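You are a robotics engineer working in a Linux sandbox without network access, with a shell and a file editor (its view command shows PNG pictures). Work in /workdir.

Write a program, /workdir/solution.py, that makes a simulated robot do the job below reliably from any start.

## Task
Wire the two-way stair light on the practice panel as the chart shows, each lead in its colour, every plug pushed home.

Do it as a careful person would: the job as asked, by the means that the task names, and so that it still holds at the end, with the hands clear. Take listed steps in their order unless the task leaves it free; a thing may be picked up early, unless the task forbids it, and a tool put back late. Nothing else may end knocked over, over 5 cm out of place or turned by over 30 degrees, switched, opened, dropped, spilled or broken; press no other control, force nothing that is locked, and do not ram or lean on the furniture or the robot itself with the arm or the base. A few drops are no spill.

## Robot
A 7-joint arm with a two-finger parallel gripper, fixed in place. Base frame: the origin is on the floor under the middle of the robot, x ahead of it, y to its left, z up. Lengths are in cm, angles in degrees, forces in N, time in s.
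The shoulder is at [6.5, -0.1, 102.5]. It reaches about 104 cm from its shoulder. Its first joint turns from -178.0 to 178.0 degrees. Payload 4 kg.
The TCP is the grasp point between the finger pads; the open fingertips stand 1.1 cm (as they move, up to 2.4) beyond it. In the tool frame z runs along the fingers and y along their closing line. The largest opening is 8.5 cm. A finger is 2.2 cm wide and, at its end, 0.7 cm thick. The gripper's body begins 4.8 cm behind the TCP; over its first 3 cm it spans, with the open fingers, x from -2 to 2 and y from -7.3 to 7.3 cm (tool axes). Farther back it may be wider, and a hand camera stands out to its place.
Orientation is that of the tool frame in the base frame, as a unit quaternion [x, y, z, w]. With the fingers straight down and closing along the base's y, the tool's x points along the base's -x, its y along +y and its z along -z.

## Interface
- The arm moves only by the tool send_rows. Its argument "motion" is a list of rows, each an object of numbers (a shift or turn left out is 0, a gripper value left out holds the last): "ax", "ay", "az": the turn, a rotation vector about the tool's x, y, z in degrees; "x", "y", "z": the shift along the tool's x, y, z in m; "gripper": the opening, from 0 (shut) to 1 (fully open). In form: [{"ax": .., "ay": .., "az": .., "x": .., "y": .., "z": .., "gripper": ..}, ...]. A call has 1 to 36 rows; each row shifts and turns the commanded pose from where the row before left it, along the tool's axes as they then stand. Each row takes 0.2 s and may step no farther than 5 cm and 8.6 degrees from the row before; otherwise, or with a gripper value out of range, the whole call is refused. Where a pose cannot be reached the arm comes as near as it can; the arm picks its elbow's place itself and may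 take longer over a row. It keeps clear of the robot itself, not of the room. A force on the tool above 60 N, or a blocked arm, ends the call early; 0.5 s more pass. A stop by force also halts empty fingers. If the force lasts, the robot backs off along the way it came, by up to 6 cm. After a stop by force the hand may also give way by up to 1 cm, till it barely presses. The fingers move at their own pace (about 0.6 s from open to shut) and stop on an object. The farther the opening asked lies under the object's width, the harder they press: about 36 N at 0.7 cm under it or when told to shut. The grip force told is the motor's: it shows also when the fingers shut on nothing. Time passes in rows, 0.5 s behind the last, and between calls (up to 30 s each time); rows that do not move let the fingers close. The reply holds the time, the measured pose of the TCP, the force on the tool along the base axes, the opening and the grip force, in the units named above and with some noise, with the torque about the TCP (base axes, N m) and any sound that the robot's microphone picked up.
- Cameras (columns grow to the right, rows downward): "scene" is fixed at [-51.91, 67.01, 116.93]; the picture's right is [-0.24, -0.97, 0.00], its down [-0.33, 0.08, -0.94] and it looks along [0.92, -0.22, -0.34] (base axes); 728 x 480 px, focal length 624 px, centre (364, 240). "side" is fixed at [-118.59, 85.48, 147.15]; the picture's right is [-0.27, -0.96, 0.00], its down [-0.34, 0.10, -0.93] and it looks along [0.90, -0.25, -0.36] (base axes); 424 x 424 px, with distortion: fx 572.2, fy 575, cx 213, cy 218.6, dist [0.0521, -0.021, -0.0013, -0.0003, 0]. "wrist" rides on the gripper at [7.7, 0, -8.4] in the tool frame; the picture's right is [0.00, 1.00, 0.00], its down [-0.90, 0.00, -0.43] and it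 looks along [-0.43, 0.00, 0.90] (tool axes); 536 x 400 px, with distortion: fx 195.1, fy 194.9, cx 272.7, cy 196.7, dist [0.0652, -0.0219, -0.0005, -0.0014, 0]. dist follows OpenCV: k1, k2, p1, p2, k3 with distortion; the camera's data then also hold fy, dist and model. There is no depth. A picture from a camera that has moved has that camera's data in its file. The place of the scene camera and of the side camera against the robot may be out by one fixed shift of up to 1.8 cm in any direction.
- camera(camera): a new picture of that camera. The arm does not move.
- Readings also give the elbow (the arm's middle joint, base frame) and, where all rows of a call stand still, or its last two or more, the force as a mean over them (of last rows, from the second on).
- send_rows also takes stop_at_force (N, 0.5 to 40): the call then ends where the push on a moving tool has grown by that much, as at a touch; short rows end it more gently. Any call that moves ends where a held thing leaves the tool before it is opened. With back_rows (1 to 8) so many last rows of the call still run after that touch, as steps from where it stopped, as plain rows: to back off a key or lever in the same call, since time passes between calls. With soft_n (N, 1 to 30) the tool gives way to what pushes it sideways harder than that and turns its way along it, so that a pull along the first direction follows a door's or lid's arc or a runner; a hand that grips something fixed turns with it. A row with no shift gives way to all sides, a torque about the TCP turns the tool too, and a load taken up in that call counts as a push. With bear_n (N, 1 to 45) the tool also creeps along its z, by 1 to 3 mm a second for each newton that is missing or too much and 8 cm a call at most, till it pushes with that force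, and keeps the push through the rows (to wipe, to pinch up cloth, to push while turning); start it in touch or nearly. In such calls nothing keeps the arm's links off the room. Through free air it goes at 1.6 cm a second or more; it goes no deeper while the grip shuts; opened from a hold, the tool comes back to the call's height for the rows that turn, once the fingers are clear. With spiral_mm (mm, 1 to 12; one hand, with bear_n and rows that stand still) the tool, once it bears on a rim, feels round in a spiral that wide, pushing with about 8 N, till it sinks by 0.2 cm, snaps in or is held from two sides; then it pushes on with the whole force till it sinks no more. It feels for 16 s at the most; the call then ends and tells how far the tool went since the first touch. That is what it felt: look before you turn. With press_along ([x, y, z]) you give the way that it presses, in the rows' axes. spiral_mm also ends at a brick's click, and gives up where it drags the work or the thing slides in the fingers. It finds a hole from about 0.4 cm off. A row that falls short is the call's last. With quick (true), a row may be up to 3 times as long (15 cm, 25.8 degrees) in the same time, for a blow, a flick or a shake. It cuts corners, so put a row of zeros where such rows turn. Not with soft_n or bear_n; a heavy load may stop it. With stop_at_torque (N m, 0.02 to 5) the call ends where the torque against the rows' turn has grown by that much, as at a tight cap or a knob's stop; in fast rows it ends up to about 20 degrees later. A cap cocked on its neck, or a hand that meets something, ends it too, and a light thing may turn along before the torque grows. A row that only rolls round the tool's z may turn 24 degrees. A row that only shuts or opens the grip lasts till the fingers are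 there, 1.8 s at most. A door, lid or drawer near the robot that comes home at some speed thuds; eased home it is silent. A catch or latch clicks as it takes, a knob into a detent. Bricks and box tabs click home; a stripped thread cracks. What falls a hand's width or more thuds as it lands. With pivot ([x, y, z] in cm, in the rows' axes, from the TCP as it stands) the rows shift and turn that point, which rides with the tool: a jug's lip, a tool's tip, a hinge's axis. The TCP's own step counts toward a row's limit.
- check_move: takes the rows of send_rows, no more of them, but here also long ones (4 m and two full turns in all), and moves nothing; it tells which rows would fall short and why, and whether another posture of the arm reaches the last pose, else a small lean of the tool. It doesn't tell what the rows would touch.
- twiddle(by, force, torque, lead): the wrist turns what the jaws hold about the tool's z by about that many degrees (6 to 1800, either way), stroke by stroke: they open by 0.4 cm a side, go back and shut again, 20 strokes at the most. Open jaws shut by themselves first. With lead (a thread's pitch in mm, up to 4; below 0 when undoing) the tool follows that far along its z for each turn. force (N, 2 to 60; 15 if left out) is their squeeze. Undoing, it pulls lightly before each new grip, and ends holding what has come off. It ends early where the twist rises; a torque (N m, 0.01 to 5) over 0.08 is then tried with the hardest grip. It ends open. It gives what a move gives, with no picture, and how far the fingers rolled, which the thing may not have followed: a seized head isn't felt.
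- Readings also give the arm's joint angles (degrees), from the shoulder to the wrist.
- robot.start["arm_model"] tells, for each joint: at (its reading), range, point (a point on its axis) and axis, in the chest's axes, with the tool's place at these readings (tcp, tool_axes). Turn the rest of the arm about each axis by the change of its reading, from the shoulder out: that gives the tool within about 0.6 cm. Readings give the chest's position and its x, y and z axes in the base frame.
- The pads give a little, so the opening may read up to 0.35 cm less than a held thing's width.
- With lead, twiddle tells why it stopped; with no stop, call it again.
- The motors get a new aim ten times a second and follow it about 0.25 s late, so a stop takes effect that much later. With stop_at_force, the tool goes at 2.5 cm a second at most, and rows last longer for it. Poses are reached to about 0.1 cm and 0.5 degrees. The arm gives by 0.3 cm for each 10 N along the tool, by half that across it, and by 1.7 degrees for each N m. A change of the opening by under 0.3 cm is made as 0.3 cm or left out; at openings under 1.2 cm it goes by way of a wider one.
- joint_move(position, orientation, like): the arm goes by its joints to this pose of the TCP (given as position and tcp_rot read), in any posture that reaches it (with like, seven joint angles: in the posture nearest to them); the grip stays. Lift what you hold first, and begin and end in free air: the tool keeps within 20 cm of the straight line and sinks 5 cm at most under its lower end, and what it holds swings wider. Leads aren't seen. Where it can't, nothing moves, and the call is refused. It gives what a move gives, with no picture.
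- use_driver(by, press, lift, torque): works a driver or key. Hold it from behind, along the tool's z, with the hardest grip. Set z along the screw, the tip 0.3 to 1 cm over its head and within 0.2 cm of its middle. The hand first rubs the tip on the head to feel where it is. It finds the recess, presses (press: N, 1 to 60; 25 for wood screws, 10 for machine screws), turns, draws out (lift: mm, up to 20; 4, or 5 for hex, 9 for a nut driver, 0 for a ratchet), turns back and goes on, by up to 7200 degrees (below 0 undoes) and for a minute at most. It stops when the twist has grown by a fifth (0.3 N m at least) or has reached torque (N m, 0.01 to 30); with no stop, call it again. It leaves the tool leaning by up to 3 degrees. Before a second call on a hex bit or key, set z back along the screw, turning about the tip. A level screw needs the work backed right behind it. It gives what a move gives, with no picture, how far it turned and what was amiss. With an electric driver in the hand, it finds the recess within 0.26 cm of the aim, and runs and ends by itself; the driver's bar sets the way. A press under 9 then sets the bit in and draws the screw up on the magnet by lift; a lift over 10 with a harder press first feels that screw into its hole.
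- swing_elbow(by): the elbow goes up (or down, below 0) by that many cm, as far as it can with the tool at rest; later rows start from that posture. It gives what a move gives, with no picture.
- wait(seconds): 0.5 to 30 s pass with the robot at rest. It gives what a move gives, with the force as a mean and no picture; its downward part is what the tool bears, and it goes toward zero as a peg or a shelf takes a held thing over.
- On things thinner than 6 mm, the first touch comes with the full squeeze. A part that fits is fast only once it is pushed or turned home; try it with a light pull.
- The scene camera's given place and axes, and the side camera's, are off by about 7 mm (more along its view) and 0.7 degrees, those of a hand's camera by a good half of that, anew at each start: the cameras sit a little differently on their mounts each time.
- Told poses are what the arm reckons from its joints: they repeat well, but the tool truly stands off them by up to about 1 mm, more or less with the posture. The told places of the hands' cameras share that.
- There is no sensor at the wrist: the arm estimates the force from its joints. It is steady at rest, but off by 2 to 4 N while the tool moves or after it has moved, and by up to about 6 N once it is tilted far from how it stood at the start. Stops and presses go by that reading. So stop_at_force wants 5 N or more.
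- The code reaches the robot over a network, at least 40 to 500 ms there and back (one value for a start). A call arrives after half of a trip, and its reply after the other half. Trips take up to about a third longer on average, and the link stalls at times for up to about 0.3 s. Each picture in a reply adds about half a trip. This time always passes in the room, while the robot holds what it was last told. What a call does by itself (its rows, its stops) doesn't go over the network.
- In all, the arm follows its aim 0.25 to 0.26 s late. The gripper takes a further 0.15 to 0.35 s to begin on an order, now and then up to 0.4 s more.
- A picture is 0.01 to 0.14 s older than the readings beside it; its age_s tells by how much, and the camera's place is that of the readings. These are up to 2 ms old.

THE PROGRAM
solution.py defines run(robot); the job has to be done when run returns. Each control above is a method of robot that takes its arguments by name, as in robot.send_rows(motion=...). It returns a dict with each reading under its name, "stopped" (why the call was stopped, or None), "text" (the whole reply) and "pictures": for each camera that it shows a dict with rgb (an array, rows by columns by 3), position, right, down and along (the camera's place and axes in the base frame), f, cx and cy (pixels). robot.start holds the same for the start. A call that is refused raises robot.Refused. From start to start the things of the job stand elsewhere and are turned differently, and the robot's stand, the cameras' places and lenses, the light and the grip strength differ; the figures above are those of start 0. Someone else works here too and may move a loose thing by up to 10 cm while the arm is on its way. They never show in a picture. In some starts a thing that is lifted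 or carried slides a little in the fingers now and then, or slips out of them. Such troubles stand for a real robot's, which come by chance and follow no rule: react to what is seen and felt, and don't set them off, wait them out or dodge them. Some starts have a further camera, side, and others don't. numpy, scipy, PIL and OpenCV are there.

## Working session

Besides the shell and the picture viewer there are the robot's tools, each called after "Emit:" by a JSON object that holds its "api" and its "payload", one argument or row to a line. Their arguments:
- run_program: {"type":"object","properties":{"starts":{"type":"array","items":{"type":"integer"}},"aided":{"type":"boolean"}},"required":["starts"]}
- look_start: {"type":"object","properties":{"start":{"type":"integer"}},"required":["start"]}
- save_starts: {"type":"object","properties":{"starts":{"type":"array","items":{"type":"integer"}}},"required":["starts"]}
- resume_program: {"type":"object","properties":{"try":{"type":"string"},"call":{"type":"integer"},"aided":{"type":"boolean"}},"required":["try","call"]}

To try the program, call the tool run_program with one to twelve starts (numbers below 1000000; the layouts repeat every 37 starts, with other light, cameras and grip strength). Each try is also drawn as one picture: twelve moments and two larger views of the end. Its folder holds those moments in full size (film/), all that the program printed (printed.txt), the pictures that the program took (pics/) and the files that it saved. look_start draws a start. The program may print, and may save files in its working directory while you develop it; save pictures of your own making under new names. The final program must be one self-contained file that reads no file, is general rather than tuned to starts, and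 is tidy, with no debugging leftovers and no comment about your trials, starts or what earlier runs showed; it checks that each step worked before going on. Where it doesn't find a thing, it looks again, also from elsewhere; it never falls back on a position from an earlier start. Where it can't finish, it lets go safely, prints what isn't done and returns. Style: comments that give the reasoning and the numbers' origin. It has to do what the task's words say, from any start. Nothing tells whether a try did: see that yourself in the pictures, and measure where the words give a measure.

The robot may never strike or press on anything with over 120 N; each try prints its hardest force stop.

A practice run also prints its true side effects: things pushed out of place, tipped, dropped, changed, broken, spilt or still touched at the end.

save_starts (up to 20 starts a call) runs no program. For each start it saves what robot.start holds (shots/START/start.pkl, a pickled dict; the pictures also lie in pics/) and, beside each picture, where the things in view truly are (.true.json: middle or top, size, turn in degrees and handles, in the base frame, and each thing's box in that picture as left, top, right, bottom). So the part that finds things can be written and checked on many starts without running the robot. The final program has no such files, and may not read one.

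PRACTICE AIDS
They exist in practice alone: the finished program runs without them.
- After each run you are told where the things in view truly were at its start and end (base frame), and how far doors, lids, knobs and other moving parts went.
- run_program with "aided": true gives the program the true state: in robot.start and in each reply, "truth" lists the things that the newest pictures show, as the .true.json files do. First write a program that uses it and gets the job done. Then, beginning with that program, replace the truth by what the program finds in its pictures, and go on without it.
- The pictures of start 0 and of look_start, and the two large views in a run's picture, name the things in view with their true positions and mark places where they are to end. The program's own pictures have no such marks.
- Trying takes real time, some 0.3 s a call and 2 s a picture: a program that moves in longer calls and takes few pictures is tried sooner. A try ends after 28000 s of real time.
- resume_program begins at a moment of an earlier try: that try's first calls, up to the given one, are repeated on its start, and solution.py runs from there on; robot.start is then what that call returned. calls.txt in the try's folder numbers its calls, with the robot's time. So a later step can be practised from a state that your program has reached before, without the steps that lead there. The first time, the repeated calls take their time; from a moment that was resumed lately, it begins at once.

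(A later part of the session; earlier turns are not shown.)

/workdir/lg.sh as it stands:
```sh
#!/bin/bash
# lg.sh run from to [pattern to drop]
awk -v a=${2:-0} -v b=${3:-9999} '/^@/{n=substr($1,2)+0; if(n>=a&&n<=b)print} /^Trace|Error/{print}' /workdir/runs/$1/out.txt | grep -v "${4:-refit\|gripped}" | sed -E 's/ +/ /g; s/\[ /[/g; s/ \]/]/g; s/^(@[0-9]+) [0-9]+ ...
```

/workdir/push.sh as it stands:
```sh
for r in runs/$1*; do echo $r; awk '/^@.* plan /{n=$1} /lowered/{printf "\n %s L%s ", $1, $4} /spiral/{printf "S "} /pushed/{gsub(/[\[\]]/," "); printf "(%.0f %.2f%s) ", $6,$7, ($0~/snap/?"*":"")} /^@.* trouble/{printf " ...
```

Emit:
{"api": "run_program", "payload": {
  "starts": [4,8,17,18,19,21,22,23,24,25,26,16]
}}

```text
start 4: the program ran to its end; ended at 1196 s after 551 calls; force stops 0; side effects: none; picture: runs/019_start4/film.png
truly, at the start (base frame, cm): red patch lead middle [18.5, 55.0, 74.3]; red patch plug middle [10.6, 51.3, 74.6], turned -52.0 degrees; red patch plug middle [13.1, 48.1, 74.6], turned -52.0 degrees; red patch lead middle [18.3, 69.9, 74.3]; red patch plug middle [14.5, 62.0, 74.6], turned -13.0 degrees; red patch plug middle [18.4, 61.1, 74.6], turned -13.0 degrees; red patch lead middle [74.9, 16.8, 74.3]; red patch plug middle [70.2, 9.4, 74.6], turned -20.0 degrees; red patch plug middle [73.9, 8.1, 74.6], turned -20.0 degrees; yellow patch lead middle [23.4, 38.2, 74.3]; yellow patch plug middle [26.7, 32.0, 74.6], turned 46.0 degrees; yellow patch plug middle [29.5, 34.8, 74.6], turned 46.0 degrees; yellow patch lead middle [48.0, 8.4, 74.3]; yellow patch plug middle [47.8, 16.7, 74.6], turned -165.0 degrees; yellow patch plug middle [44.0, 15.7, 74.6], turned -165.0 degrees; black patch lead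 middle [28.7, 50.1, 74.3]
truly, at the end (base frame, cm): red patch lead middle [44.5, 44.6, 86.9]; red patch plug middle [45.8, 41.4, 79.2], turned -75.0 degrees; red patch plug middle [40.6, 46.7, 79.2], turned -63.0 degrees; red patch lead middle [47.2, 38.1, 86.7]; red patch plug middle [51.1, 36.2, 79.2], turned -30.0 degrees; red patch plug middle [42.9, 38.4, 79.2], turned -5.0 degrees; red patch lead middle [61.1, 27.4, 81.8]; red patch plug middle [61.5, 25.7, 79.2], turned -15.0 degrees; red patch plug middle [56.3, 30.9, 79.2], turned 0.0 degrees; yellow patch lead middle [51.0, 30.8, 86.1]; yellow patch plug middle [48.1, 33.2, 79.2], turned -6.0 degrees; yellow patch plug middle [53.3, 28.0, 79.3], turned -25.0 degrees; yellow patch lead middle [48.6, 27.5, 86.2]; yellow patch plug middle [45.1, 30.3, 79.2], turned -104.0 degrees; yellow patch plug middle [50.3, 25.0, 79.2], turned -105.0 degrees; black patch lead middle [50.0, 35.2, 85.6]
All 14 plugs are home.

start 8: the program ran to its end; ended at 1153 s after 505 calls; force stops 0; side effects: none; picture: runs/019_start8/film.png
truly, at the start (base frame, cm): red patch lead middle [29.7, 51.5, 74.3]; red patch plug middle [22.9, 45.9, 74.6], turned -38.0 degrees; red patch plug middle [26.1, 43.4, 74.6], turned -38.0 degrees; red patch lead middle [27.1, 59.3, 74.3]; red patch plug middle [20.2, 53.8, 74.6], turned -39.0 degrees; red patch plug middle [23.3, 51.3, 74.6], turned -39.0 degrees; red patch lead middle [89.9, 15.5, 74.3]; red patch plug middle [86.6, 7.3, 74.6], turned -9.0 degrees; red patch plug middle [90.6, 6.7, 74.6], turned -9.0 degrees; yellow patch lead middle [37.7, 28.3, 74.3]; yellow patch plug middle [41.7, 21.0, 74.6], turned 43.0 degrees; yellow patch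 plug middle [44.6, 23.7, 74.6], turned 43.0 degrees; yellow patch lead middle [59.2, 6.7, 74.3]; yellow patch plug middle [57.8, 14.9, 74.6], turned -156.0 degrees; yellow patch plug middle [54.1, 13.3, 74.6], turned -156.0 degrees; black patch lead middle [45.3, 59.2, 74.3]
truly, at the end (base frame, cm): red patch lead middle [54.0, 39.6, 87.1]; red patch plug middle [51.2, 43.1, 79.2], turned 11.0 degrees; red patch plug middle [56.4, 37.9, 79.2], turned -34.0 degrees; red patch lead middle [70.3, 26.7, 86.2]; red patch plug middle [72.1, 22.2, 79.2], turned -44.0 degrees; red patch plug middle [66.9, 27.4, 79.2], turned -45.0 degrees; red patch lead middle [58.6, 35.9, 87.0]; red patch plug middle [53.5, 34.9, 79.3], turned -23.0 degrees; red patch plug middle [61.7, 32.7, 79.2], turned -46.0 degrees; yellow patch lead middle [59.3, 25.5, 86.0]; yellow patch plug middle [60.9, 21.5, 79.2], turned -44.0 degrees; yellow patch plug middle [55.7, 26.7, 79.2], turned -25.0 degrees; yellow patch lead middle [62.7, 28.7, 86.5]; yellow patch plug middle [58.7, 29.7, 79.2], turned -44.0 degrees; yellow patch plug middle [63.9, 24.5, 79.2], turned -46.0 degrees; black patch lead middle [58.3, 31.0, 88.3]
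All 14 plugs are home.

start 17: the program ran to its end; ended at 1720 s after 810 calls; force stops 0; side effects: none; picture: runs/019_start17/film.png
truly, at the start (base frame, cm): red patch lead middle [38.9, 57.9, 74.3]; red patch plug middle [31.0, 53.9, 74.6], turned -50.0 degrees; red patch plug middle [33.6, 50.8, 74.6], turned -50.0 degrees; red patch lead middle [23.8, 64.2, 74.3]; red patch plug middle [15.1, 62.7, 74.6], turned -67.0 degrees; red patch plug middle [16.6, 59.0, 74.6], turned -67.0 degrees; red patch lead middle [84.4, 12.9, 74.3]; red patch plug middle [76.6, 8.8, 74.6], turned -49.0 degrees; red patch plug middle [79.2, 5.8, 74.6], turned -49.0 degrees; yellow patch lead middle [32.0, 42.6, 74.3]; yellow patch plug middle [32.8, 34.7, 74.6], turned 12.0 degrees; yellow patch plug middle [36.7, 35.5, 74.6], turned 12.0 degrees; yellow patch lead middle [50.1, 16.4, 74.3]; yellow patch plug middle [44.8, 22.9, 74.6], turned -127.0 degrees; yellow patch plug middle [42.4, 19.7, 74.6], turned -127.0 degrees; black patch lead middle [34.2, 54.0, 74.8]
truly, at the end (base frame, cm): red patch lead middle [48.0, 48.4, 86.7]; red patch plug middle [49.4, 45.0, 79.2], turned -55.0 degrees; red patch plug middle [44.1, 50.2, 79.2], turned -48.0 degrees; red patch lead middle [48.1, 42.2, 83.2]; red patch plug middle [46.4, 42.0, 79.2], turned 52.0 degrees; red patch plug middle [54.6, 39.7, 79.2], turned -1.0 degrees; red patch lead middle [63.0, 33.4, 87.4]; red patch plug middle [59.8, 34.5, 79.2], turned -15.0 degrees; red patch plug middle [65.0, 29.3, 79.3], turned -82.0 degrees; yellow patch lead middle [54.3, 31.6, 85.0]; yellow patch plug middle [48.7, 33.8, 79.2], turned 119.0 degrees; yellow patch plug middle [53.9, 28.5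, 79.3], turned 116.0 degrees; yellow patch lead middle [55.7, 35.6, 85.7]; yellow patch plug middle [56.8, 31.5, 79.2], turned -37.0 degrees; yellow patch plug middle [51.6, 36.8, 79.3], turned -42.0 degrees; black patch lead middle [50.7, 35.1, 83.2]
fuse IN to supply L: the plug did not arrive: it fell short
fuse IN to supply L: something lay under the fingers
switch A C to fuse OUT: something is caught under the plug
switch A C to fuse OUT: the plug did not snap home
switch A 2 to switch B 2: the fingers did not close on the plug alone
switch A 2 to switch B 2: there is no way to take the plug
switch A 2 to switch B 2: the plug did not snap home
All 14 plugs are home.

start 18: the program ran to its end; ended at 1408 s after 687 calls; force stops 0; side effects: none; picture: runs/019_start18/film.png
truly, at the start (base frame, cm): red patch lead middle [30.5, 79.0, 74.3]; red patch plug middle [27.4, 70.8, 74.6], turned -8.0 degrees; red patch plug middle [31.4, 70.2, 74.6], turned -8.0 degrees; red patch lead middle [24.4, 82.1, 74.3]; red patch plug middle [18.3, 75.7, 74.6], turned -31.0 degrees; red patch plug middle [21.7, 73.7, 74.6], turned -31.0 degrees; red patch lead middle [79.4, 14.6, 74.3]; red patch plug middle [70.6, 15.1, 74.6], turned -80.0 degrees; red patch plug middle [71.2, 11.1, 74.6], turned -80.0 degrees; yellow patch lead middle [30.9, 39.8, 74.3]; yellow patch plug middle [35.7, 33.0, 74.6], turned 49.0 degrees; yellow patch plug middle [38.3, 36.0, 74.6], turned 49.0 degrees; yellow patch lead middle [53.9, 23.8, 74.3]; yellow patch plug middle [47.8, 29.4, 74.6], turned -119.0 degrees; yellow patch plug middle [45.8, 25.9, 74.6], turned -119.0 degrees; black patch lead middle [36.0, 63.7, 74.3]
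truly, at the end (base frame, cm): red patch lead middle [48.7, 55.6, 87.1]; red patch plug middle [44.1, 57.3, 79.2], turned -86.0 degrees; red patch plug middle [49.4, 52.0, 79.2], turned -58.0 degrees; red patch lead middle [51.5, 49.7, 87.1]; red patch plug middle [46.4, 49.1, 79.2], turned -45.0 degrees; red patch plug middle [54.6, 46.8, 79.2], turned -48.0 degrees; red patch lead middle [62.9, 40.5, 87.2]; red patch plug middle [65.1, 36.3, 79.3], turned -17.0 degrees; red patch plug middle [59.8, 41.5, 79.2], turned 134.0 degrees; yellow patch lead middle [55.9, 39.9, 81.8]; yellow patch plug middle [51.6, 43.8, 79.2], turned -131.0 degrees; yellow patch plug middle [56.9, 38.6, 79.2], turned -136.0 degrees; yellow patch lead middle [52.5, 39.4, 86.1]; yellow patch plug middle [53.9, 35.6, 79.2], turned -85.0 degrees; yellow patch plug middle [48.7, 40.9, 79.2], turned -50.0 degrees; black patch lead middle [48.1, 44.1, 82.7]
switch A C to fuse OUT: something lay under the fingers
switch A 1 to switch B 1: something is caught under the plug
switch A 1 to switch B 1: something is caught under the plug
All 14 plugs are home.

start 19: the program ran to its end; ended at 1189 s after 578 calls; force stops 0; side effects: none; picture: runs/019_start19/film.png
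truly, at the start (base frame, cm): red patch lead middle [37.1, 69.3, 74.3]; red patch plug middle [29.7, 64.5, 74.6], turned -44.0 degrees; red patch plug middle [32.6, 61.7, 74.6], turned -44.0 degrees; red patch lead middle [27.2, 62.7, 74.3]; red patch plug middle [23.1, 56.6, 74.6], turned -42.0 degrees; red patch plug middle [26.1, 53.9, 74.6], turned -42.0 degrees; red patch lead middle [87.7, 15.2, 74.3]; red patch plug middle [79.5, 12.2, 74.6], turned -57.0 degrees; red patch plug middle [81.6, 8.8, 74.6], turned -57.0 degrees; yellow patch lead middle [32.9, 37.1, 74.3]; yellow patch plug middle [37.5, 30.1, 74.6], turned 48.0 degrees; yellow patch plug middle [40.2, 33.1, 74.6], turned 48.0 degrees; yellow patch lead middle [56.4, 11.3, 74.3]; yellow patch plug middle [50.9, 17.4, 74.6], turned -126.0 degrees; yellow patch plug middle [48.6, 14.2, 74.6], turned -126.0 degrees; black patch lead middle [38.4, 54.2, 74.3]
truly, at the end (base frame, cm): red patch lead middle [54.5, 38.7, 86.6]; red patch plug middle [58.1, 36.2, 79.2], turned -45.0 degrees; red patch plug middle [49.9, 38.5, 79.2], turned -13.0 degrees; red patch lead middle [49.1, 45.9, 81.5]; red patch plug middle [52.9, 41.4, 79.2], turned -90.0 degrees; red patch plug middle [47.7, 46.7, 79.2], turned -85.0 degrees; red patch lead middle [68.4, 30.4, 86.2]; red patch plug middle [63.4, 31.0, 79.2], turned -35.0 degrees; red patch plug middle [68.6, 25.7, 79.2], turned -46.0 degrees; yellow patch lead middle [56.6, 30.3, 85.7]; yellow patch plug middle [52.2, 30.3, 79.2], turned -15.0 degrees; yellow patch plug middle [57.4, 25.0, 79.2], turned -19.0 degrees; yellow patch lead middle [59.0, 31.7, 85.9]; yellow patch plug middle [60.4, 28.0, 79.3], turned -45.0 degrees; yellow patch plug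 middle [55.2, 33.2, 79.2], turned -38.0 degrees; black patch lead middle [52.2, 33.4, 83.0]
switch A C to fuse OUT: something lay under the fingers
switch A C to fuse OUT: something lay under the fingers
All 14 plugs are home.

start 21: the program ran to its end; ended at 2907 s after 1332 calls; force stops 1, the hardest at 61 N; side effects: none; picture: runs/019_start21/film.png
truly, at the start (base frame, cm): red patch lead middle [40.4, 68.9, 74.3]; red patch plug middle [31.6, 68.9, 74.6], turned -78.0 degrees; red patch plug middle [32.4, 65.0, 74.6], turned -78.0 degrees; red patch lead middle [33.7, 79.7, 74.3]; red patch plug middle [25.4, 76.6, 74.6], turned -57.0 degrees; red patch plug middle [27.6, 73.3, 74.6], turned -57.0 degrees; red patch lead middle [75.0, 18.0, 74.3]; red patch plug middle [70.7, 10.2, 74.6], turned -16.0 degrees; red patch plug middle [74.6, 9.2, 74.6], turned -16.0 degrees; yellow patch lead middle [26.7, 46.3, 74.3]; yellow patch plug middle [33.0, 41.0, 74.6], turned 64.0 degrees; yellow patch plug middle [34.8, 44.6, 74.6], turned 64.0 degrees; yellow patch lead middle [49.4, 23.4, 74.3]; yellow patch plug middle [44.5, 30.2, 74.6], turned -130.0 degrees; yellow patch plug middle [41.9, 27.1, 74.6], turned -130.0 degrees; black patch lead middle [31.5, 65.0, 74.5]
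truly, at the end (base frame, cm): red patch lead middle [53.4, 53.6, 84.5]; red patch plug middle [47.7, 53.7, 79.2], turned -60.0 degrees; red patch plug middle [52.9, 48.5, 79.2], turned -76.0 degrees; red patch lead middle [54.7, 46.9, 85.4]; red patch plug middle [58.1, 43.3, 79.2], turned -38.0 degrees; red patch plug middle [49.9, 45.5, 79.2], turned -66.0 degrees; red patch lead middle [58.1, 34.5, 79.4]; red patch plug middle [58.6, 25.3, 75.3], turned 33.0 degrees; red patch plug middle [63.4, 38.0, 79.3], turned 140.0 degrees; yellow patch lead middle [59.9, 40.5, 84.6]; yellow patch plug middle [55.2, 40.3, 79.2], turned -36.0 degrees; yellow patch plug middle [60.4, 35.1, 79.2], turned 49.0 degrees; yellow patch lead middle [55.8, 35.4, 87.0]; yellow patch plug middle [52.2, 37.3, 79.3], turned -84.0 degrees; yellow patch plug middle [57.4, 32.1, 79.2], turned -32.0 degrees; black patch lead middle [51.8, 40.2, 82.5]
switch B C to lamp L: something is caught under the plug
switch B C to lamp L: the plug did not snap home
switch B C to lamp L: the arm was stopped: it fell short
switch B C to lamp L: the fingers did not close on the plug alone
switch B C to lamp L: the plug did not arrive: stopped in row 6: the held thing left the tool; the commanded pose is now the measured one
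switch A 1 to switch B 1: the plug did not snap home
switch A 2 to switch B 2: something is caught under the plug
supply N to lamp N: something lay under the fingers
supply N to lamp N: something lay under the fingers
supply N to lamp N: something lay under the fingers
supply N to lamp N: something lay under the fingers
supply N to lamp N: something lay under the fingers
supply N to lamp N: something lay under the fingers
supply N to lamp N: something lay under the fingers
supply N to lamp N: something lay under the fingers
supply N to lamp N: the fingers did not close on the plug alone
supply N to lamp N: the plug did not snap home
Not wired: lamp L

start 22: the program ran to its end; ended at 3380 s after 1532 calls; force stops 0; side effects: none; picture: runs/019_start22/film.png
truly, at the start (base frame, cm): red patch lead middle [20.1, 60.3, 74.3]; red patch plug middle [12.3, 56.2, 74.6], turned -50.0 degrees; red patch plug middle [14.9, 53.1, 74.6], turned -50.0 degrees; red patch lead middle [16.1, 75.4, 74.3]; red patch plug middle [8.5, 70.9, 74.6], turned -47.0 degrees; red patch plug middle [11.2, 68.0, 74.6], turned -47.0 degrees; red patch lead middle [83.1, 21.6, 74.3]; red patch plug middle [75.4, 17.5, 74.6], turned -48.0 degrees; red patch plug middle [77.4, 14.8, 74.6], turned -53.0 degrees; yellow patch lead middle [24.4, 46.4, 74.3]; yellow patch plug middle [27.7, 40.5, 74.6], turned 37.0 degrees; yellow patch plug middle [30.9, 42.9, 74.6], turned 37.0 degrees; yellow patch lead middle [43.3, 27.4, 74.3]; yellow patch plug middle [37.2, 33.0, 74.6], turned -118.0 degrees; yellow patch plug middle [35.3, 29.5, 74.6], turned -118.0 degrees; black patch lead middle [27.1, 60.5, 74.3]
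truly, at the end (base frame, cm): red patch lead middle [44.4, 51.7, 86.9]; red patch plug middle [45.8, 48.5, 79.2], turned -55.0 degrees; red patch plug middle [40.6, 53.7, 79.2], turned -74.0 degrees; red patch lead middle [47.8, 46.8, 85.6]; red patch plug middle [51.1, 43.3, 79.2], turned -46.0 degrees; red patch plug middle [42.9, 45.5, 79.2], turned -65.0 degrees; red patch lead middle [59.5, 36.7, 86.9]; red patch plug middle [61.5, 32.8, 79.2], turned -20.0 degrees; red patch plug middle [56.3, 38.0, 79.2], turned -4.0 degrees; yellow patch lead middle [48.0, 32.3, 83.1]; yellow patch plug middle [50.4, 32.1, 79.2], turned -43.0 degrees; yellow patch plug middle [45.1, 37.3, 79.2], turned 0.0 degrees; yellow patch lead middle [52.7, 40.0, 83.7]; yellow patch plug middle [53.3, 35.1, 79.2], turned -36.0 degrees; yellow patch plug middle [48.1, 40.3, 79.2], turned -54.0 degrees; black patch lead middle [46.3, 39.5, 82.5]
switch B C to lamp L: the plug did not arrive: it fell short
switch A 1 to switch B 1: something is caught under the plug
switch A 1 to switch B 1: something is caught under the plug
switch A 1 to switch B 1: something is caught under the plug
switch A 1 to switch B 1: the plug did not snap home
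switch A 1 to switch B 1: the fingers did not close on the plug alone
switch A 2 to switch B 2: something is caught under the plug
switch A 2 to switch B 2: the fingers did not close on the plug alone
switch A 2 to switch B 2: the fingers did not close on the plug alone
switch A 2 to switch B 2: there is no way to take the plug
switch A 2 to switch B 2: there is no way to take the plug
switch A 2 to switch B 2: the fingers did not close on the plug alone
switch A 2 to switch B 2: the fingers did not close on the plug alone
switch A 2 to switch B 2: the plug did not arrive: stopped in row 3: the held thing left the tool; the commanded pose is now the measured one
supply N to lamp N: the plug did not arrive: it fell short
All 14 plugs are home.

start 23: the program ran to its end; ended at 1379 s after 669 calls; force stops 0; side effects: none; picture: runs/019_start23/film.png
truly, at the start (base frame, cm): red patch lead middle [8.7, 54.4, 74.3]; red patch plug middle [2.9, 47.8, 74.6], turned -28.0 degrees; red patch plug middle [6.4, 45.9, 74.6], turned -29.0 degrees; red patch lead middle [12.6, 63.3, 74.3]; red patch plug middle [3.8, 63.0, 74.6], turned -75.0 degrees; red patch plug middle [4.8, 59.1, 74.6], turned -75.0 degrees; red patch lead middle [69.0, 5.1, 74.3]; red patch plug middle [60.3, 3.6, 74.6], turned -67.0 degrees; red patch plug middle [61.9, -0.1, 74.6], turned -67.0 degrees; yellow patch lead middle [14.2, 34.4, 74.3]; yellow patch plug middle [19.9, 28.3, 74.6], turned 57.0 degrees; yellow patch plug middle [22.1, 31.7, 74.6], turned 57.0 degrees; yellow patch lead middle [37.7, 10.1, 74.3]; yellow patch plug middle [36.2, 18.3, 74.6], turned -155.0 degrees; yellow patch plug middle [32.6, 16.7, 74.6], turned -155.0 degrees; black patch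 lead middle [21.6, 62.7, 74.3]
truly, at the end (base frame, cm): red patch lead middle [35.4, 44.5, 87.6]; red patch plug middle [38.8, 41.4, 79.2], turned 6.0 degrees; red patch plug middle [33.5, 46.7, 79.3], turned 120.0 degrees; red patch lead middle [39.4, 39.3, 86.2]; red patch plug middle [44.0, 36.2, 79.2], turned -56.0 degrees; red patch plug middle [35.8, 38.5, 79.2], turned 23.0 degrees; red patch lead middle [53.8, 31.9, 84.0]; red patch plug middle [49.2, 31.0, 79.3], turned -15.0 degrees; red patch plug middle [54.5, 25.7, 79.2], turned 8.0 degrees; yellow patch lead middle [40.9, 28.6, 86.4]; yellow patch plug middle [43.3, 25.0, 79.2], turned -50.0 degrees; yellow patch plug middle [38.1, 30.2, 79.2], turned 5.0 degrees; yellow patch lead middle [43.6, 30.6, 86.3]; yellow patch plug middle [41.0, 33.2, 79.2], turned -152.0 degrees; yellow patch plug middle [46.2, 28.0, 79.2], turned -106.0 degrees; black patch lead middle [38.7, 34.1, 82.0]
switch A C to fuse OUT: something is caught under the plug
switch A C to fuse OUT: the plug did not snap home
supply N to lamp N: the plug did not snap home
All 14 plugs are home.

start 24: the program ran to its end; ended at 1138 s after 506 calls; force stops 0; side effects: none; picture: runs/019_start24/film.png
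truly, at the start (base frame, cm): red patch lead middle [23.5, 52.7, 74.3]; red patch plug middle [16.9, 46.7, 74.6], turned -32.0 degrees; red patch plug middle [20.3, 44.6, 74.6], turned -32.0 degrees; red patch lead middle [28.1, 67.2, 74.3]; red patch plug middle [21.6, 61.2, 74.6], turned -34.0 degrees; red patch plug middle [24.9, 59.0, 74.6], turned -34.0 degrees; red patch lead middle [70.8, 2.2, 74.3]; red patch plug middle [64.6, -4.1, 74.6], turned -32.0 degrees; red patch plug middle [68.0, -6.2, 74.6], turned -32.0 degrees; yellow patch lead middle [25.6, 34.4, 74.3]; yellow patch plug middle [31.5, 28.6, 74.6], turned 60.0 degrees; yellow patch plug middle [33.5, 32.0, 74.6], turned 60.0 degrees; yellow patch lead middle [47.9, 9.8, 74.3]; yellow patch plug middle [43.5, 16.9, 74.6], turned -134.0 degrees; yellow patch plug middle [40.7, 14.0, 74.6], turned -134.0 degrees; black patch lead middle [37.3, 60.4, 74.3]
truly, at the end (base frame, cm): red patch lead middle [47.7, 42.1, 87.3]; red patch plug middle [44.1, 43.1, 79.2], turned 3.0 degrees; red patch plug middle [49.4, 37.9, 79.3], turned -14.0 degrees; red patch lead middle [51.0, 35.4, 86.5]; red patch plug middle [54.6, 32.7, 79.2], turned -25.0 degrees; red patch plug middle [46.4, 34.9, 79.2], turned -6.0 degrees; red patch lead middle [64.6, 26.7, 86.6]; red patch plug middle [59.8, 27.4, 79.2], turned -35.0 degrees; red patch plug middle [65.1, 22.2, 79.2], turned -45.0 degrees; yellow patch lead middle [56.0, 29.8, 85.4]; yellow patch plug middle [51.6, 29.7, 79.2], turned -5.0 degrees; yellow patch plug middle [56.8, 24.5, 79.2], turned 7.0 degrees; yellow patch lead middle [52.3, 25.2, 86.1]; yellow patch plug middle [53.9, 21.5, 79.2], turned -103.0 degrees; yellow patch plug middle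 [48.7, 26.7, 79.2], turned -19.0 degrees; black patch lead middle [48.5, 29.9, 83.0]
All 14 plugs are home.

start 25: the program ran to its end; ended at 1614 s after 715 calls; force stops 0; side effects: none; picture: runs/019_start25/film.png
truly, at the start (base frame, cm): red patch lead middle [23.9, 57.6, 74.3]; red patch plug middle [20.0, 49.7, 74.6], turned -13.0 degrees; red patch plug middle [23.9, 48.8, 74.6], turned -13.0 degrees; red patch lead middle [20.1, 68.0, 74.3]; red patch plug middle [15.4, 60.6, 74.6], turned -20.0 degrees; red patch plug middle [19.1, 59.3, 74.6], turned -20.0 degrees; red patch lead middle [78.1, 6.1, 74.3]; red patch plug middle [70.0, 2.7, 74.6], turned -54.0 degrees; red patch plug middle [72.3, -0.5, 74.6], turned -54.0 degrees; yellow patch lead middle [29.8, 39.7, 74.3]; yellow patch plug middle [32.4, 33.0, 74.6], turned 17.0 degrees; yellow patch plug middle [36.2, 34.2, 74.6], turned 17.0 degrees; yellow patch lead middle [48.9, 19.4, 74.3]; yellow patch plug middle [45.2, 26.9, 74.6], turned -140.0 degrees; yellow patch plug middle [42.2, 24.3, 74.6], turned -140.0 degrees; black patch lead middle [38.1, 53.6, 74.3]
truly, at the end (base frame, cm): red patch lead middle [50.9, 45.6, 87.3]; red patch plug middle [47.7, 46.6, 79.2], turned 5.0 degrees; red patch plug middle [52.9, 41.4, 79.2], turned -25.0 degrees; red patch lead middle [54.6, 39.0, 86.4]; red patch plug middle [58.1, 36.2, 79.2], turned -31.0 degrees; red patch plug middle [49.9, 38.5, 79.2], turned -15.0 degrees; red patch lead middle [68.2, 30.9, 85.6]; red patch plug middle [68.6, 25.7, 79.2], turned -13.0 degrees; red patch plug middle [63.3, 31.0, 79.2], turned 44.0 degrees; yellow patch lead middle [58.4, 30.6, 86.4]; yellow patch plug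 middle [60.4, 28.0, 79.2], turned -58.0 degrees; yellow patch plug middle [55.2, 33.2, 79.2], turned -15.0 degrees; yellow patch lead middle [57.2, 29.4, 84.7]; yellow patch plug middle [57.4, 25.0, 79.2], turned -140.0 degrees; yellow patch plug middle [52.2, 30.3, 79.2], turned -104.0 degrees; black patch lead middle [52.2, 33.5, 82.7]
supply N to lamp N: something lay under the fingers
supply N to lamp N: something lay under the fingers
supply N to lamp N: something lay under the fingers
supply N to lamp N: something lay under the fingers
All 14 plugs are home.

start 26: the program ran to its end; ended at 1150 s after 606 calls; force stops 0; side effects: none; picture: runs/019_start26/film.png
truly, at the start (base frame, cm): red patch lead middle [22.5, 63.5, 74.3]; red patch plug middle [15.4, 58.3, 74.6], turned -41.0 degrees; red patch plug middle [18.4, 55.6, 74.6], turned -41.0 degrees; red patch lead middle [13.4, 74.7, 74.3]; red patch plug middle [8.9, 67.1, 74.6], turned -18.0 degrees; red patch plug middle [12.7, 65.9, 74.6], turned -18.0 degrees; red patch lead middle [71.8, 10.9, 74.4]; red patch plug middle [65.2, 5.1, 74.6], turned -34.0 degrees; red patch plug middle [70.4, 1.7, 74.7], turned -18.0 degrees; yellow patch lead middle [19.3, 40.3, 74.3]; yellow patch plug middle [21.7, 32.3, 74.6], turned 31.0 degrees; yellow patch plug middle [25.2, 34.4, 74.6], turned 31.0 degrees; yellow patch lead middle [46.1, 11.1, 74.3]; yellow patch plug middle [41.2, 18.1, 74.6], turned -121.0 degrees; yellow patch plug middle [39.2, 14.6, 74.6], turned -121.0 degrees; black patch lead middle [20.1, 51.3, 74.3]
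truly, at the end (base frame, cm): red patch lead middle [38.2, 45.1, 87.0]; red patch plug middle [33.5, 46.7, 79.2], turned -94.0 degrees; red patch plug middle [38.8, 41.4, 79.2], turned -54.0 degrees; red patch lead middle [42.4, 37.6, 85.9]; red patch plug middle [44.0, 36.2, 79.2], turned -105.0 degrees; red patch plug middle [35.8, 38.5, 79.5], turned -87.0 degrees; red patch lead middle [53.7, 31.9, 83.7]; red patch plug middle [49.2, 31.0, 79.2], turned -13.0 degrees; red patch plug middle [54.5, 25.7, 79.2], turned 24.0 degrees; yellow patch lead middle [41.3, 30.8, 85.0]; yellow patch plug middle [38.0, 30.3, 79.3], turned 5.0 degrees; yellow patch plug middle [43.3, 25.0, 79.2], turned 85.0 degrees; yellow patch lead middle [42.3, 32.0, 81.7]; yellow patch plug middle [41.0, 33.2, 79.2], turned 165.0 degrees; yellow patch plug middle [46.2, 28.0, 79.2], turned -106.0 degrees; black patch lead middle [42.2, 34.5, 86.1]
fuse IN to supply L: the plug did not arrive: it fell short
All 14 plugs are home.

start 16: the program ran to its end; ended at 1149 s after 535 calls; force stops 0; side effects: none; picture: runs/019_start16/film.png
truly, at the start (base frame, cm): red patch lead middle [27.8, 56.0, 74.4]; red patch plug middle [21.1, 50.2, 74.7], turned -38.0 degrees; red patch plug middle [24.3, 48.0, 74.6], turned -37.0 degrees; red patch lead middle [19.6, 54.1, 74.3]; red patch plug middle [10.9, 54.9, 74.6], turned -82.0 degrees; red patch plug middle [11.4, 50.9, 74.6], turned -80.0 degrees; red patch lead middle [74.0, 6.5, 74.6]; red patch plug middle [68.8, -0.6, 74.7], turned -26.0 degrees; red patch plug middle [71.7, -1.8, 74.7], turned -28.0 degrees; yellow patch lead middle [32.2, 28.0, 74.3]; yellow patch plug middle [36.5, 20.8, 74.6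], turned 45.0 degrees; yellow patch plug middle [39.3, 23.6, 74.6], turned 45.0 degrees; yellow patch lead middle [59.7, 8.4, 74.3]; yellow patch plug middle [53.0, 13.3, 74.6], turned -112.0 degrees; yellow patch plug middle [51.5, 9.6, 74.6], turned -112.0 degrees; black patch lead middle [34.3, 47.9, 74.3]
truly, at the end (base frame, cm): red patch lead middle [47.3, 42.0, 87.3]; red patch plug middle [44.1, 43.1, 79.2], turned 24.0 degrees; red patch plug middle [49.4, 37.9, 79.2], turned -15.0 degrees; red patch lead middle [51.3, 33.1, 86.9]; red patch plug middle [54.6, 32.7, 79.3], turned -121.0 degrees; red patch plug middle [46.4, 34.9, 79.2], turned -88.0 degrees; red patch lead middle [64.8, 24.5, 83.3]; red patch plug middle [59.8, 27.4, 79.2], turned -25.0 degrees; red patch plug middle [65.1, 22.2, 79.2], turned 2.0 degrees; yellow patch lead middle [52.9, 25.9, 85.5]; yellow patch plug middle [53.9, 21.5, 79.2], turned -34.0 degrees; yellow patch plug middle [48.7, 26.7, 79.3], turned -15.0 degrees; yellow patch lead middle [55.5, 27.6, 85.9]; yellow patch plug middle [51.6, 29.7, 79.2], turned -46.0 degrees; yellow patch plug middle [56.8, 24.5, 79.3], turned -92.0 degrees; black patch lead middle [48.7, 30.8, 83.2]
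switch A 1 to switch B 1: the plug did not snap home
All 14 plugs are home.
```

```bash
cd /workdir; ls runs | tail -14; bash push.sh 019 | cut -c1-200
```

```text
018_start12
018_start5
019_start16
019_start17
019_start18
019_start19
019_start21
019_start22
019_start23
019_start24
019_start25
019_start26
019_start4
019_start8
runs/019_start16

 @276 L0.07 S (13 0.57) (20 0.57) (26 0.58) (31 0.60) (34 0.87) (26 2.01) TROUBLE the did not
runs/019_start17
TROUBLE the did notTROUBLE something under the
 @266 L0.56 S (13 1.08) (17 1.14) (23 1.33) (30 1.34) (36 1.50) (42 1.57*) TROUBLE something caught under
 @306 L-0.39 S (13 0.98) (19 0.98) (25 0.98) (31 0.97) (31 1.37) (43 1.47) (43 1.60) (43 1.90) TROUBLE the did not
 @408 L-0.13 S 
 @411 L-0.03 S 
 @414 L0.02 S 
 @417 L0.04 S 
 @451 L0.69 S (13 1.18) (15 1.52*) TROUBLE the did notTROUBLE there no way
 @602 L0.60 S TROUBLE the did not
runs/019_start18

 @214 L0.80 (6 1.04) (10 1.54*) TROUBLE something under the
 @385 L0.56 S (11 1.09) (18 1.18) (24 1.26) (24 1.77) (34 2.06) TROUBLE something caught under
 @448 L0.84 (12 0.83) (19 0.83) (24 0.83) (28 0.95) (23 2.02) (38 2.22) TROUBLE something caught under
runs/019_start19

 @186 L0.69 S (12 0.97) (17 1.02) (19 1.48*) TROUBLE something under theTROUBLE something under the
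runs/019_start21

 @150 L0.67 S (10 1.04) (18 1.04) (23 1.06) (25 1.36) (33 1.46) (39 1.66) (46 1.68) (3 1.65) TROUBLE something caught under
 @186 L0.53 S (10 1.02) (17 1.02) (24 1.04) (29 1.04) (35 1.09) (31 2.04) TROUBLE the did not
 @221 L-0.53 S 
 @224 L-0.29 S TROUBLE the was stopped:TROUBLE the did not
 @309 L0.52 S (9 1.09) (16 1.18) (23 1.19) (23 1.65*) TROUBLE the did not
 @519 L0.56 S (10 1.10) (16 1.11) (23 1.11) (27 1.29) (34 1.35) (32 2.18) (2 2.69*) 
 @742 L0.08 S 
 @745 L0.55 S (16 0.73) (19 0.73) (25 0.73) (29 0.81) (22 1.91) TROUBLE the did not
 @885 L0.66 S (12 1.35) (20 1.44) (25 1.46) (30 1.55) (34 1.66*) TROUBLE something caught under
 @920 L0.75 (9 1.16) (15 1.38) (20 1.69*) TROUBLE something under theTROUBLE something under theTROUBLE something under theTROUBLE something under theTROUBLE something under theTROUBLE somet
 @1185 L0.02 S (8 0.98) (16 1.10) (20 1.18) (24 1.81) (31 2.11) TROUBLE the did not
runs/019_start22

 @89 L0.85 (8 1.12) (11 1.59*) TROUBLE the did not
 @325 L0.60 S (13 0.97) (19 0.97) (26 0.97) (31 0.99) (37 1.00) (30 1.85*) 
 @365 L0.65 S (13 1.14) (20 1.24) (25 1.29) (29 1.49) (37 1.65) (43 1.66) (49 1.69) (49 1.70) TROUBLE something caught under
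 @409 L0.12 S (13 0.55) (18 0.55) (26 0.56) (31 0.59) (38 0.59) (43 0.60) (45 0.61) (44 0.62) TROUBLE something caught under
 @452 L0.35 S (16 0.67) (21 0.68) (25 0.68) (31 0.64) (38 0.64) (44 0.63) (48 0.66) (48 0.68) TROUBLE something caught under
 @492 L0.23 S TROUBLE the did not
 @553 L0.62 S (11 1.43) (15 1.66*) TROUBLE the did not
 @639 L-0.27 S (13 0.97) (17 1.05) (24 1.06) (32 1.05) (37 1.13) (32 1.89) (44 1.90) (43 1.89) TROUBLE something caught underTROUBLE the did notTROUBLE the did notTROUBLE there no wayTROUBLE
 @1344 L0.72 (8 0.98) (16 1.10) (18 1.56*) TROUBLE the did not
runs/019_start23

 @223 L0.74 (8 1.15) (17 1.33) (25 1.48) (26 1.78) (38 1.85) (43 1.89) (45 1.89) (45 1.90) TROUBLE something caught under
 @270 L0.20 S (15 0.58) (21 0.60) (26 0.61) (34 0.64) (35 0.83) (21 2.06) TROUBLE the did not
 @516 L0.46 S (13 0.95) (18 1.06) (26 1.09) (25 1.66) (30 2.11) TROUBLE the did not
runs/019_start24

runs/019_start25

 @65 L-0.14 S 
 @405 L0.53 S (14 1.02) (20 1.09) (26 1.09) (22 1.65*) TROUBLE something under theTROUBLE something under theTROUBLE something under theTROUBLE something under the
runs/019_start26

 @77 L0.75 (9 0.93) (14 1.39*) TROUBLE the did not
runs/019_start4

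runs/019_start8
```

```bash
cd /workdir; W=170 bash lg.sh 019_start26 130 260 "refit\|gripped\|found\|gaps"
```

```text
@131 plan c4.8 r[-9.8 -10.2 -2][-0.23 -0.77 -0.6] q0.98 a56 d1.1 m0 pick[66 -10 3] -> fuse IN [-8.2 2.9 5.1] [60 0 56] n5
@145 lowered 0.48 [-1.55 -1.84 8.1]
@146 spiral [-0.05 0.08 -1] None
@147 pushed [-3.25 -3.26 14.2] 1.00 
@148 pushed [-0.71 -1.27 18.8] 1.10 
@149 pushed [0.99 -0.14 18.9] 1.50 heard: snap
@150 eased [-1.27 2.12 5.3]
@166 plan c15.0 r[37 -2.7 -3.3][0.19 -0.98 0] q0.90 a64 d0.5 m0 pick[101 0 -26] -> switch B C [8.5 2.3 4.8] [120 0 64] n7
@175 lowered 0.16 [-0.78 -1.63 2.1]
@176 spiral [-0.18 0.16 -0.59] stopped in row 10: it sank and bears again, or is held from two sides
@177 pushed [-1.06 -1.63 12.5] 0.59 
@178 pushed [-0.57 -0.28 17.8] 0.75 
@179 pushed [-0.92 3.46 16.8] 1.21 heard: snap
@180 eased [-0.64 1.63 5.6]
@198 plan c2.9 r[7.8 -9.8 -1.1][-0.09 -0.9 -0.43] q0.98 a64 d1.1 m0 pick[84 0 -0] -> lamp L [15.1 2.7 4.8] [100 0 64] n5
@206 lowered 0.65 [-1.48 -4.74 5.1]
@207 spiral [-0.07 0.01 -1] stopped in row 10: it sank and bears again, or is held from two sides
@208 pushed [-0.71 -0.57 12.8] 1.01 
@209 pushed [0.28 -1.7 19.7] 1.01 
@210 pushed [-1.06 2.47 17.6] 1.52 heard: snap
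@211 eased [0 2.83 3.2]
@231 plan c4.3 r[-43.2 3.1 -3.3][0.46 -0.89 0] q0.89 a90 d0.5 m0 pick[118 0 -0] -> None [-36.1 -2.8 -1.2] [120 0 -0] n4
@260 plan c10.0 r[-36.1 -2.9 -3.3][0.47 -0.88 0] q0.85 a72 d0.5 m0 pick[118 0 -18] -> fuse OUT [-8.8 -1.6 4.5] [50 0 72] n7
```

```bash
cd /workdir; W=170 bash lg.sh 019_start26 260 330 "found\|gaps"; grep -E "#(27[0-9]|28[0-9]) " runs/019_start26/out.txt | cut -c1-200;  W=170 bash lg.sh 019_start21 120 420 "refit\|gripped\|gaps"
```

```text
@260 plan c10.0 r[-36.1 -2.9 -3.3][0.47 -0.88 0] q0.85 a72 d0.5 m0 pick[118 0 -18] -> fuse OUT [-8.8 -1.6 4.5] [50 0 72] n7
@263 refit [0.01 0 -0] 0.11
@266 gripped 1.27 [-0.11 0.03 0.02]
@269 lowered 0.71 [-2.19 -1.91 6.3]
@270 pushed [-0.35 -1.77 10.5] 0.95 
@271 pushed [1.84 -2.83 18.2] 1.13 
@272 pushed [0.57 -2.26 24.2] 1.34 heard: snap
@273 eased [-2.83 6.79 1.5]
@292 plan c2.5 r[-6.5 -10.2 -0.7][0.08 -0.96 -0.28] q0.94 a64 d1.1 m0 pick[102 23 -8] -> switch A C [0.8 2.9 4.8] [120 0 64] n5
@295 refit [0 0.01 0.01] 0.15
@298 gripped 1.27 [0.07 0.03 0.01]
@300 lowered 0.67 [-0.07 -3.61 5]
@301 spiral [-0.08 0.02 -0.97] stopped in row 10: it sank and bears again, or is held from two sides
@302 pushed [-0.78 -0.92 15.7] 0.97 
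@303 pushed [-0.78 0.78 20.5] 0.98 
@304 pushed [-0.42 -0.14 26.2] 0.98 
@305 pushed [-1.06 1.2 23.4] 1.53 heard: snap
@306 eased [-0.07 0.92 1.6]
@324 plan c8.8 y[11.8 -14.5 -3.3][-0.97 -0.23 0] q0.85 a64 d0.5 m0 pick[13 0 -26] -> switch B 1 [5.5 -1.1 4.8] [30 0 64] n7
  #270 send_ 3  t 493.4 p [33.75, 38.3, 80.74] F [-3.9, -1.1, 11.6] w 1.27 q [60, 78, -45, 119, 108, 118, -175] 
  #271 send_ 4  t 494.8 p [33.71, 38.31, 80.53] F [-3.1, -3.4, 19.3] w 1.27 q [61, 79, -44, 118, 108, 118, -176] 
  #272 send_ 3  t 496.0 p [33.71, 38.3, 80.31] F [-3.6, -2.1, 25.3] w 1.27 q [61, 79, -45, 118, 109, 119, -176] heard: snap 
  #273 send_ 7  t 498.0 p [33.77, 38.28, 80.46] F [0.4, 6.7, 2.6] w 1.27 q [60, 78, -45, 119, 109, 118, -175] 
  #274 send_ 1  t 499.6 p [33.77, 38.28, 80.46] F [-2.7, 0.3, 2.0] w 2.76 q [60, 78, -45, 119, 109, 118, -175] 
  #275 send_ 4  t 500.4 p [33.05, 38.23, 80.73] F [-2.5, 0.8, 1.9] w 2.76 q [61, 78, -46, 118, 107, 118, -175] 
  #276 check every row is in reach
  #277 send_ 16  t 504.3 p [26.81, 27.03, 91.67] F [-1.3, -0.7, -0.5] w 2.76 q [-6, 48, -100, 129, 66, 67, -78] 
  #278 camera {'camera': 'wrist'} real 535
  #279 swing 0  t 506.9 p [26.88, 27.05, 91.65] F [-1.0, -0.9, -0.2] w 2.76 q [-2, 16, -66, 129, 34, 34, -42] 
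  #280 check every row is in reach
  #281 send_ 19  t 511.9 p [18.91, 44.88, 86.22] F [-2.8, 0.5, 2.1] w 2.76 q [92, 62, -6, 64, 37, 101, -149] 
  #282 camera {'camera': 'wrist'} real 539
  #283 check every row is in reach
  #284 send_ 29  t 519.9 p [37.01, 15.1, 86.06] F [-3.0, -1.5, 0.8] w 2.76 q [120, -92, 89, 119, 44, 58, 61] 
  #285 camera {'camera': 'wrist'} real 544
  #286 swing 0  t 523.3 p [37.03, 15.11, 86.07] F [-2.6, 0.2, 0.1] w 2.76 q [131, -55, 131, 118, -15, 46, 126] 
  #287 send_ 3  t 524.7 p [37.03, 15.09, 96.13] F [-1.2, -0.2, -0.2] w 2.76 q [126, -42, 124, 116, -21, 59, 120] 
  #288 send_ 2  t 525.8 p [37.06, 15.04, 101.17] F [-1.7, -1.2, -1.5] w 2.76 q [123, -36, 120, 112, -24, 66, 117] 
  #289 joint 0  t 532.5 p [21.95, 41.0, 101.89] F [-1.5, 0.4, 0.0] w 2.76 q [68, 20, -1, 88, 0, 73, 0] 
@122 lowered 0.10 [-2.47 -2.33 2]
@123 spiral [0 -0.04 -0.93] stopped in row 10: it sank and bears again, or is held from two sides
@124 pushed [1.2 -1.77 8.6] 0.93 
@125 pushed [1.48 1.06 9.1] 1.34 
@126 pushed [0.99 -3.25 20.2] 1.60 heard: snap
@127 eased [-1.06 2.05 6.6]
@142 found [switch B C | lamp L] [32.25 -10.3 -3.33] [r[35.7 -8.2 -3.3][0.49 -0.87 0] q0.90 | r[32.2 -10.3 -3.3][0.48 -0.88 0] q0.87]
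@142 plan c16.0 r[32.2 -10.3 -3.3][0.48 -0.88 0] q0.87 a72 d0.5 m0 pick[119 0 -18] -> lamp L [15.9 2.4 4.5] [120 0 72] n7
@150 lowered 0.67 [-2.12 -1.41 6.5]
@151 spiral [-0.02 0.02 -1.05] stopped in row 10: it sank and bears again, or is held from two sides
@152 pushed [-0.14 -1.7 9.5] 1.04 
@153 pushed [-1.06 -3.89 17.9] 1.04 
@154 pushed [0.14 -0.28 23] 1.06 
@155 pushed [-0.49 1.06 25.1] 1.36 
@156 pushed [-2.33 -3.04 32.8] 1.46 
@157 pushed [-2.83 1.13 38.6] 1.66 
@158 pushed [-2.47 -0.64 45.5] 1.68 
@159 pushed [-0.85 -2.83 3] 1.65 
@159 eased [-0.85 -2.83 3]
@163 trouble something is caught under the plug
@176 found [switch B C | lamp L] [31.82 -9.28 -0] [r[31.9 -10.1 -3.3][0.52 -0.85 0] q0.86 | r[25 -14 -3.3][-0.93 -0.37 0] q0.94]
@176 plan c15.6 r[25 -14 -3.3][-0.93 -0.37 0] q0.94 a72 d0.5 m0 pick[22 0 -18] -> lamp L [16.6 3.1 4.5] [150 0 72] n7
@186 lowered 0.53 [-1.34 -2.47 6.5]
@187 spiral [-0.04 0.05 -1.03] stopped in row 9: it sank and bears again, or is held from two sides
@188 pushed [-1.06 -2.76 10.5] 1.02 
@189 pushed [-1.56 -2.12 17.3] 1.02 
@190 pushed [-1.56 -1.56 23.6] 1.04 
@191 pushed [-1.13 -1.13 29] 1.04 
@192 pushed [-1.63 -0.07 34.9] 1.09 
@193 pushed [-0.85 2.97 30.7] 2.04 
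@195 eased [2.47 1.77 6.8]
@197 trouble the plug did not snap home
@212 found [switch B C | lamp L] [16.68 3.11 0] [r[10.8 -7.6 -2.3][0.85 0.05 -0.52] q0.89 | r[14.8 4.2 1.2][0.01 0.02 -1] q0.74]
@212 plan c2.9 r[14.8 4.2 1.6][0 0 -1] q1.00 a48 d1.1 m0 pick[78 0 48] -> lamp L [15.9 3.3 5.9] [140 0 48] n5
@221 lowered -0.53 [-2.83 -1.56 0.3]
@222 spiral [0.32 -0.34 -0.29] stopped in row 10: it sank and bears again, or is held from two sides
@224 lowered -0.29 [-2.47 -1.06 0.7]
@225 spiral [-0.91 0.11 0.04] None
@229 trouble the arm was stopped: it fell short
@242 found [switch B C | lamp L] [14.53 2.79 0] [r[22.5 -5.6 -2.8][0.31 0.87 -0.4] q1.00]
@242 plan c12.2 r[22.5 -5.6 -2.8][0.31 0.87 -0.4] q1.00 a56 d0.5 m0 pick[-126 -33 -6] -> switch B C [7.4 2.1 5.1] [90 0 56] n7
@253 trouble the fingers did not close on the plug alone
@265 found [switch B C | lamp L] [23.75 -7.26 -0] [r[18.8 -8.2 -3.3][0.21 0.98 0] q0.89 | r[22.1 -5.2 -2.9][0.26 0.92 -0.28] q0.93]
@265 plan c10.9 r[22.1 -5.2 -2.9][0.26 0.92 -0.28] q0.93 a64 d0.5 m0 pick[-109 -12 -9] -> switch B C [7.4 2.1 4.8] [90 0 64] n7
@276 lowered 0.35 [-4.03 -5.16 9.1]
@277 spiral [0 0.2 -0.89] stopped in row 10: it sank and bears again, or is held from two sides
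@278 pushed [-0.85 -2.83 8.2] 0.90 
@279 pushed [0.49 -3.04 16.8] 0.99 
@280 pushed [-1.27 1.27 17.5] 1.45 heard: snap
@282 eased [0.35 0.64 5.4]
@300 found [lamp L] [5.92 -7 -1] [r[9.2 -7.7 -3.3][-1 0.09 -0] q0.82]
@300 plan c2.6 r[7.4 4.2 1.2][0 0 -1] q1.00 a64 d1.1 m0 pick[42 0 64] -> switch B C [7.9 2.8 5.3] [110 0 64] n7
@309 lowered 0.52 [-1.63 -2.62 4.6]
@310 spiral [0.03 0.02 -1.09] stopped in row 10: it sank and bears again, or is held from two sides
@311 pushed [-1.48 -4.17 9.2] 1.09 heard: pop
@312 pushed [-1.06 -1.77 15.5] 1.18 heard: pop
@313 pushed [0.42 -0.42 22.6] 1.19 heard: pop
@314 pushed [1.06 0.21 23.4] 1.65 heard: popheard: snap
@316 eased [1.06 0.78 6.6]
@331 found [lamp L] [5.92 -7 -1] [r[5 -7.9 -2.8][-0.94 0.3 -0.15] q0.91]
@331 plan c1.8 r[7.4 4.2 1.2][0 0 -1] q1.00 a64 d0.8 m0 pick[30 0 64] -> switch B C [7.7 2.4 5.3] [100 0 64] n7
@341 trouble the plug did not arrive: stopped in row 6: the held thing left the tool
@359 found [switch B C | lamp L] [5.91 3.23 0] [r[5.1 -7.8 -3.3][-0.97 0.25 -0] q0.91 | r[7.4 4.2 1.2][-0.04 0.05 -1] q0.64]
@359 plan c1.4 r[7.4 4.2 1.6][0 0 -1] q1.00 a64 d0.8 m0 pick[30 0 64] -> switch B C [7.7 2.4 5.3] [100 0 64] n3
@368 lowered -0.18 [-1.77 -3.75 2.5]
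@369 spiral [0.06 -0.04 -0.59] stopped in row 10: it sank and bears again, or is held from two sides
@370 pushed [0.07 -3.75 5.9] 0.72 heard: pop
@371 pushed [-1.06 0.35 13.9] 0.90 heard: pop
@372 pushed [-1.98 -1.13 19] 1.44 heard: popheard: snap
@373 eased [-0.28 2.69 6.8]
@388 found [lamp L] [5.92 -7 -1] [r[5.6 -7.8 -2.2][-0.93 0.12 -0.34] q0.71]
@388 plan c6.0 r[7.4 4.2 1.2][0 0 -1] q1.00 a64 d1.1 m0 pick[42 0 64] -> switch B C [7.9 2.8 5.3] [110 0 64] n7
@397 lowered 0.46 [-4.38 -5.23 8.6]
@398 spiral [0.04 0.08 -1.03] stopped in row 10: it sank and bears again, or is held from two sides
@399 pushed [-0.28 -3.54 10] 1.04 heard: pop
@400 pushed [-0.49 -2.33 16.3] 1.12 heard: pop
@401 pushed [-1.2 0.49 20.3] 1.34 heard: pop
@402 pushed [-0.85 0.85 25.9] 1.61 heard: popheard: snap
@404 eased [-0.57 1.84 4.8]
@419 found [lamp L] [5.92 -7 -1] [r[10.4 -8 -2.4][0.85 0.35 -0.39] q0.83]
@419 plan c3.2 r[7.4 4.2 1.2][0 0 -1] q1.00 a64 d1.1 m0 pick[78 0 64] -> switch B C [8.6 3.2 5.3] [140 0 64] n7
```

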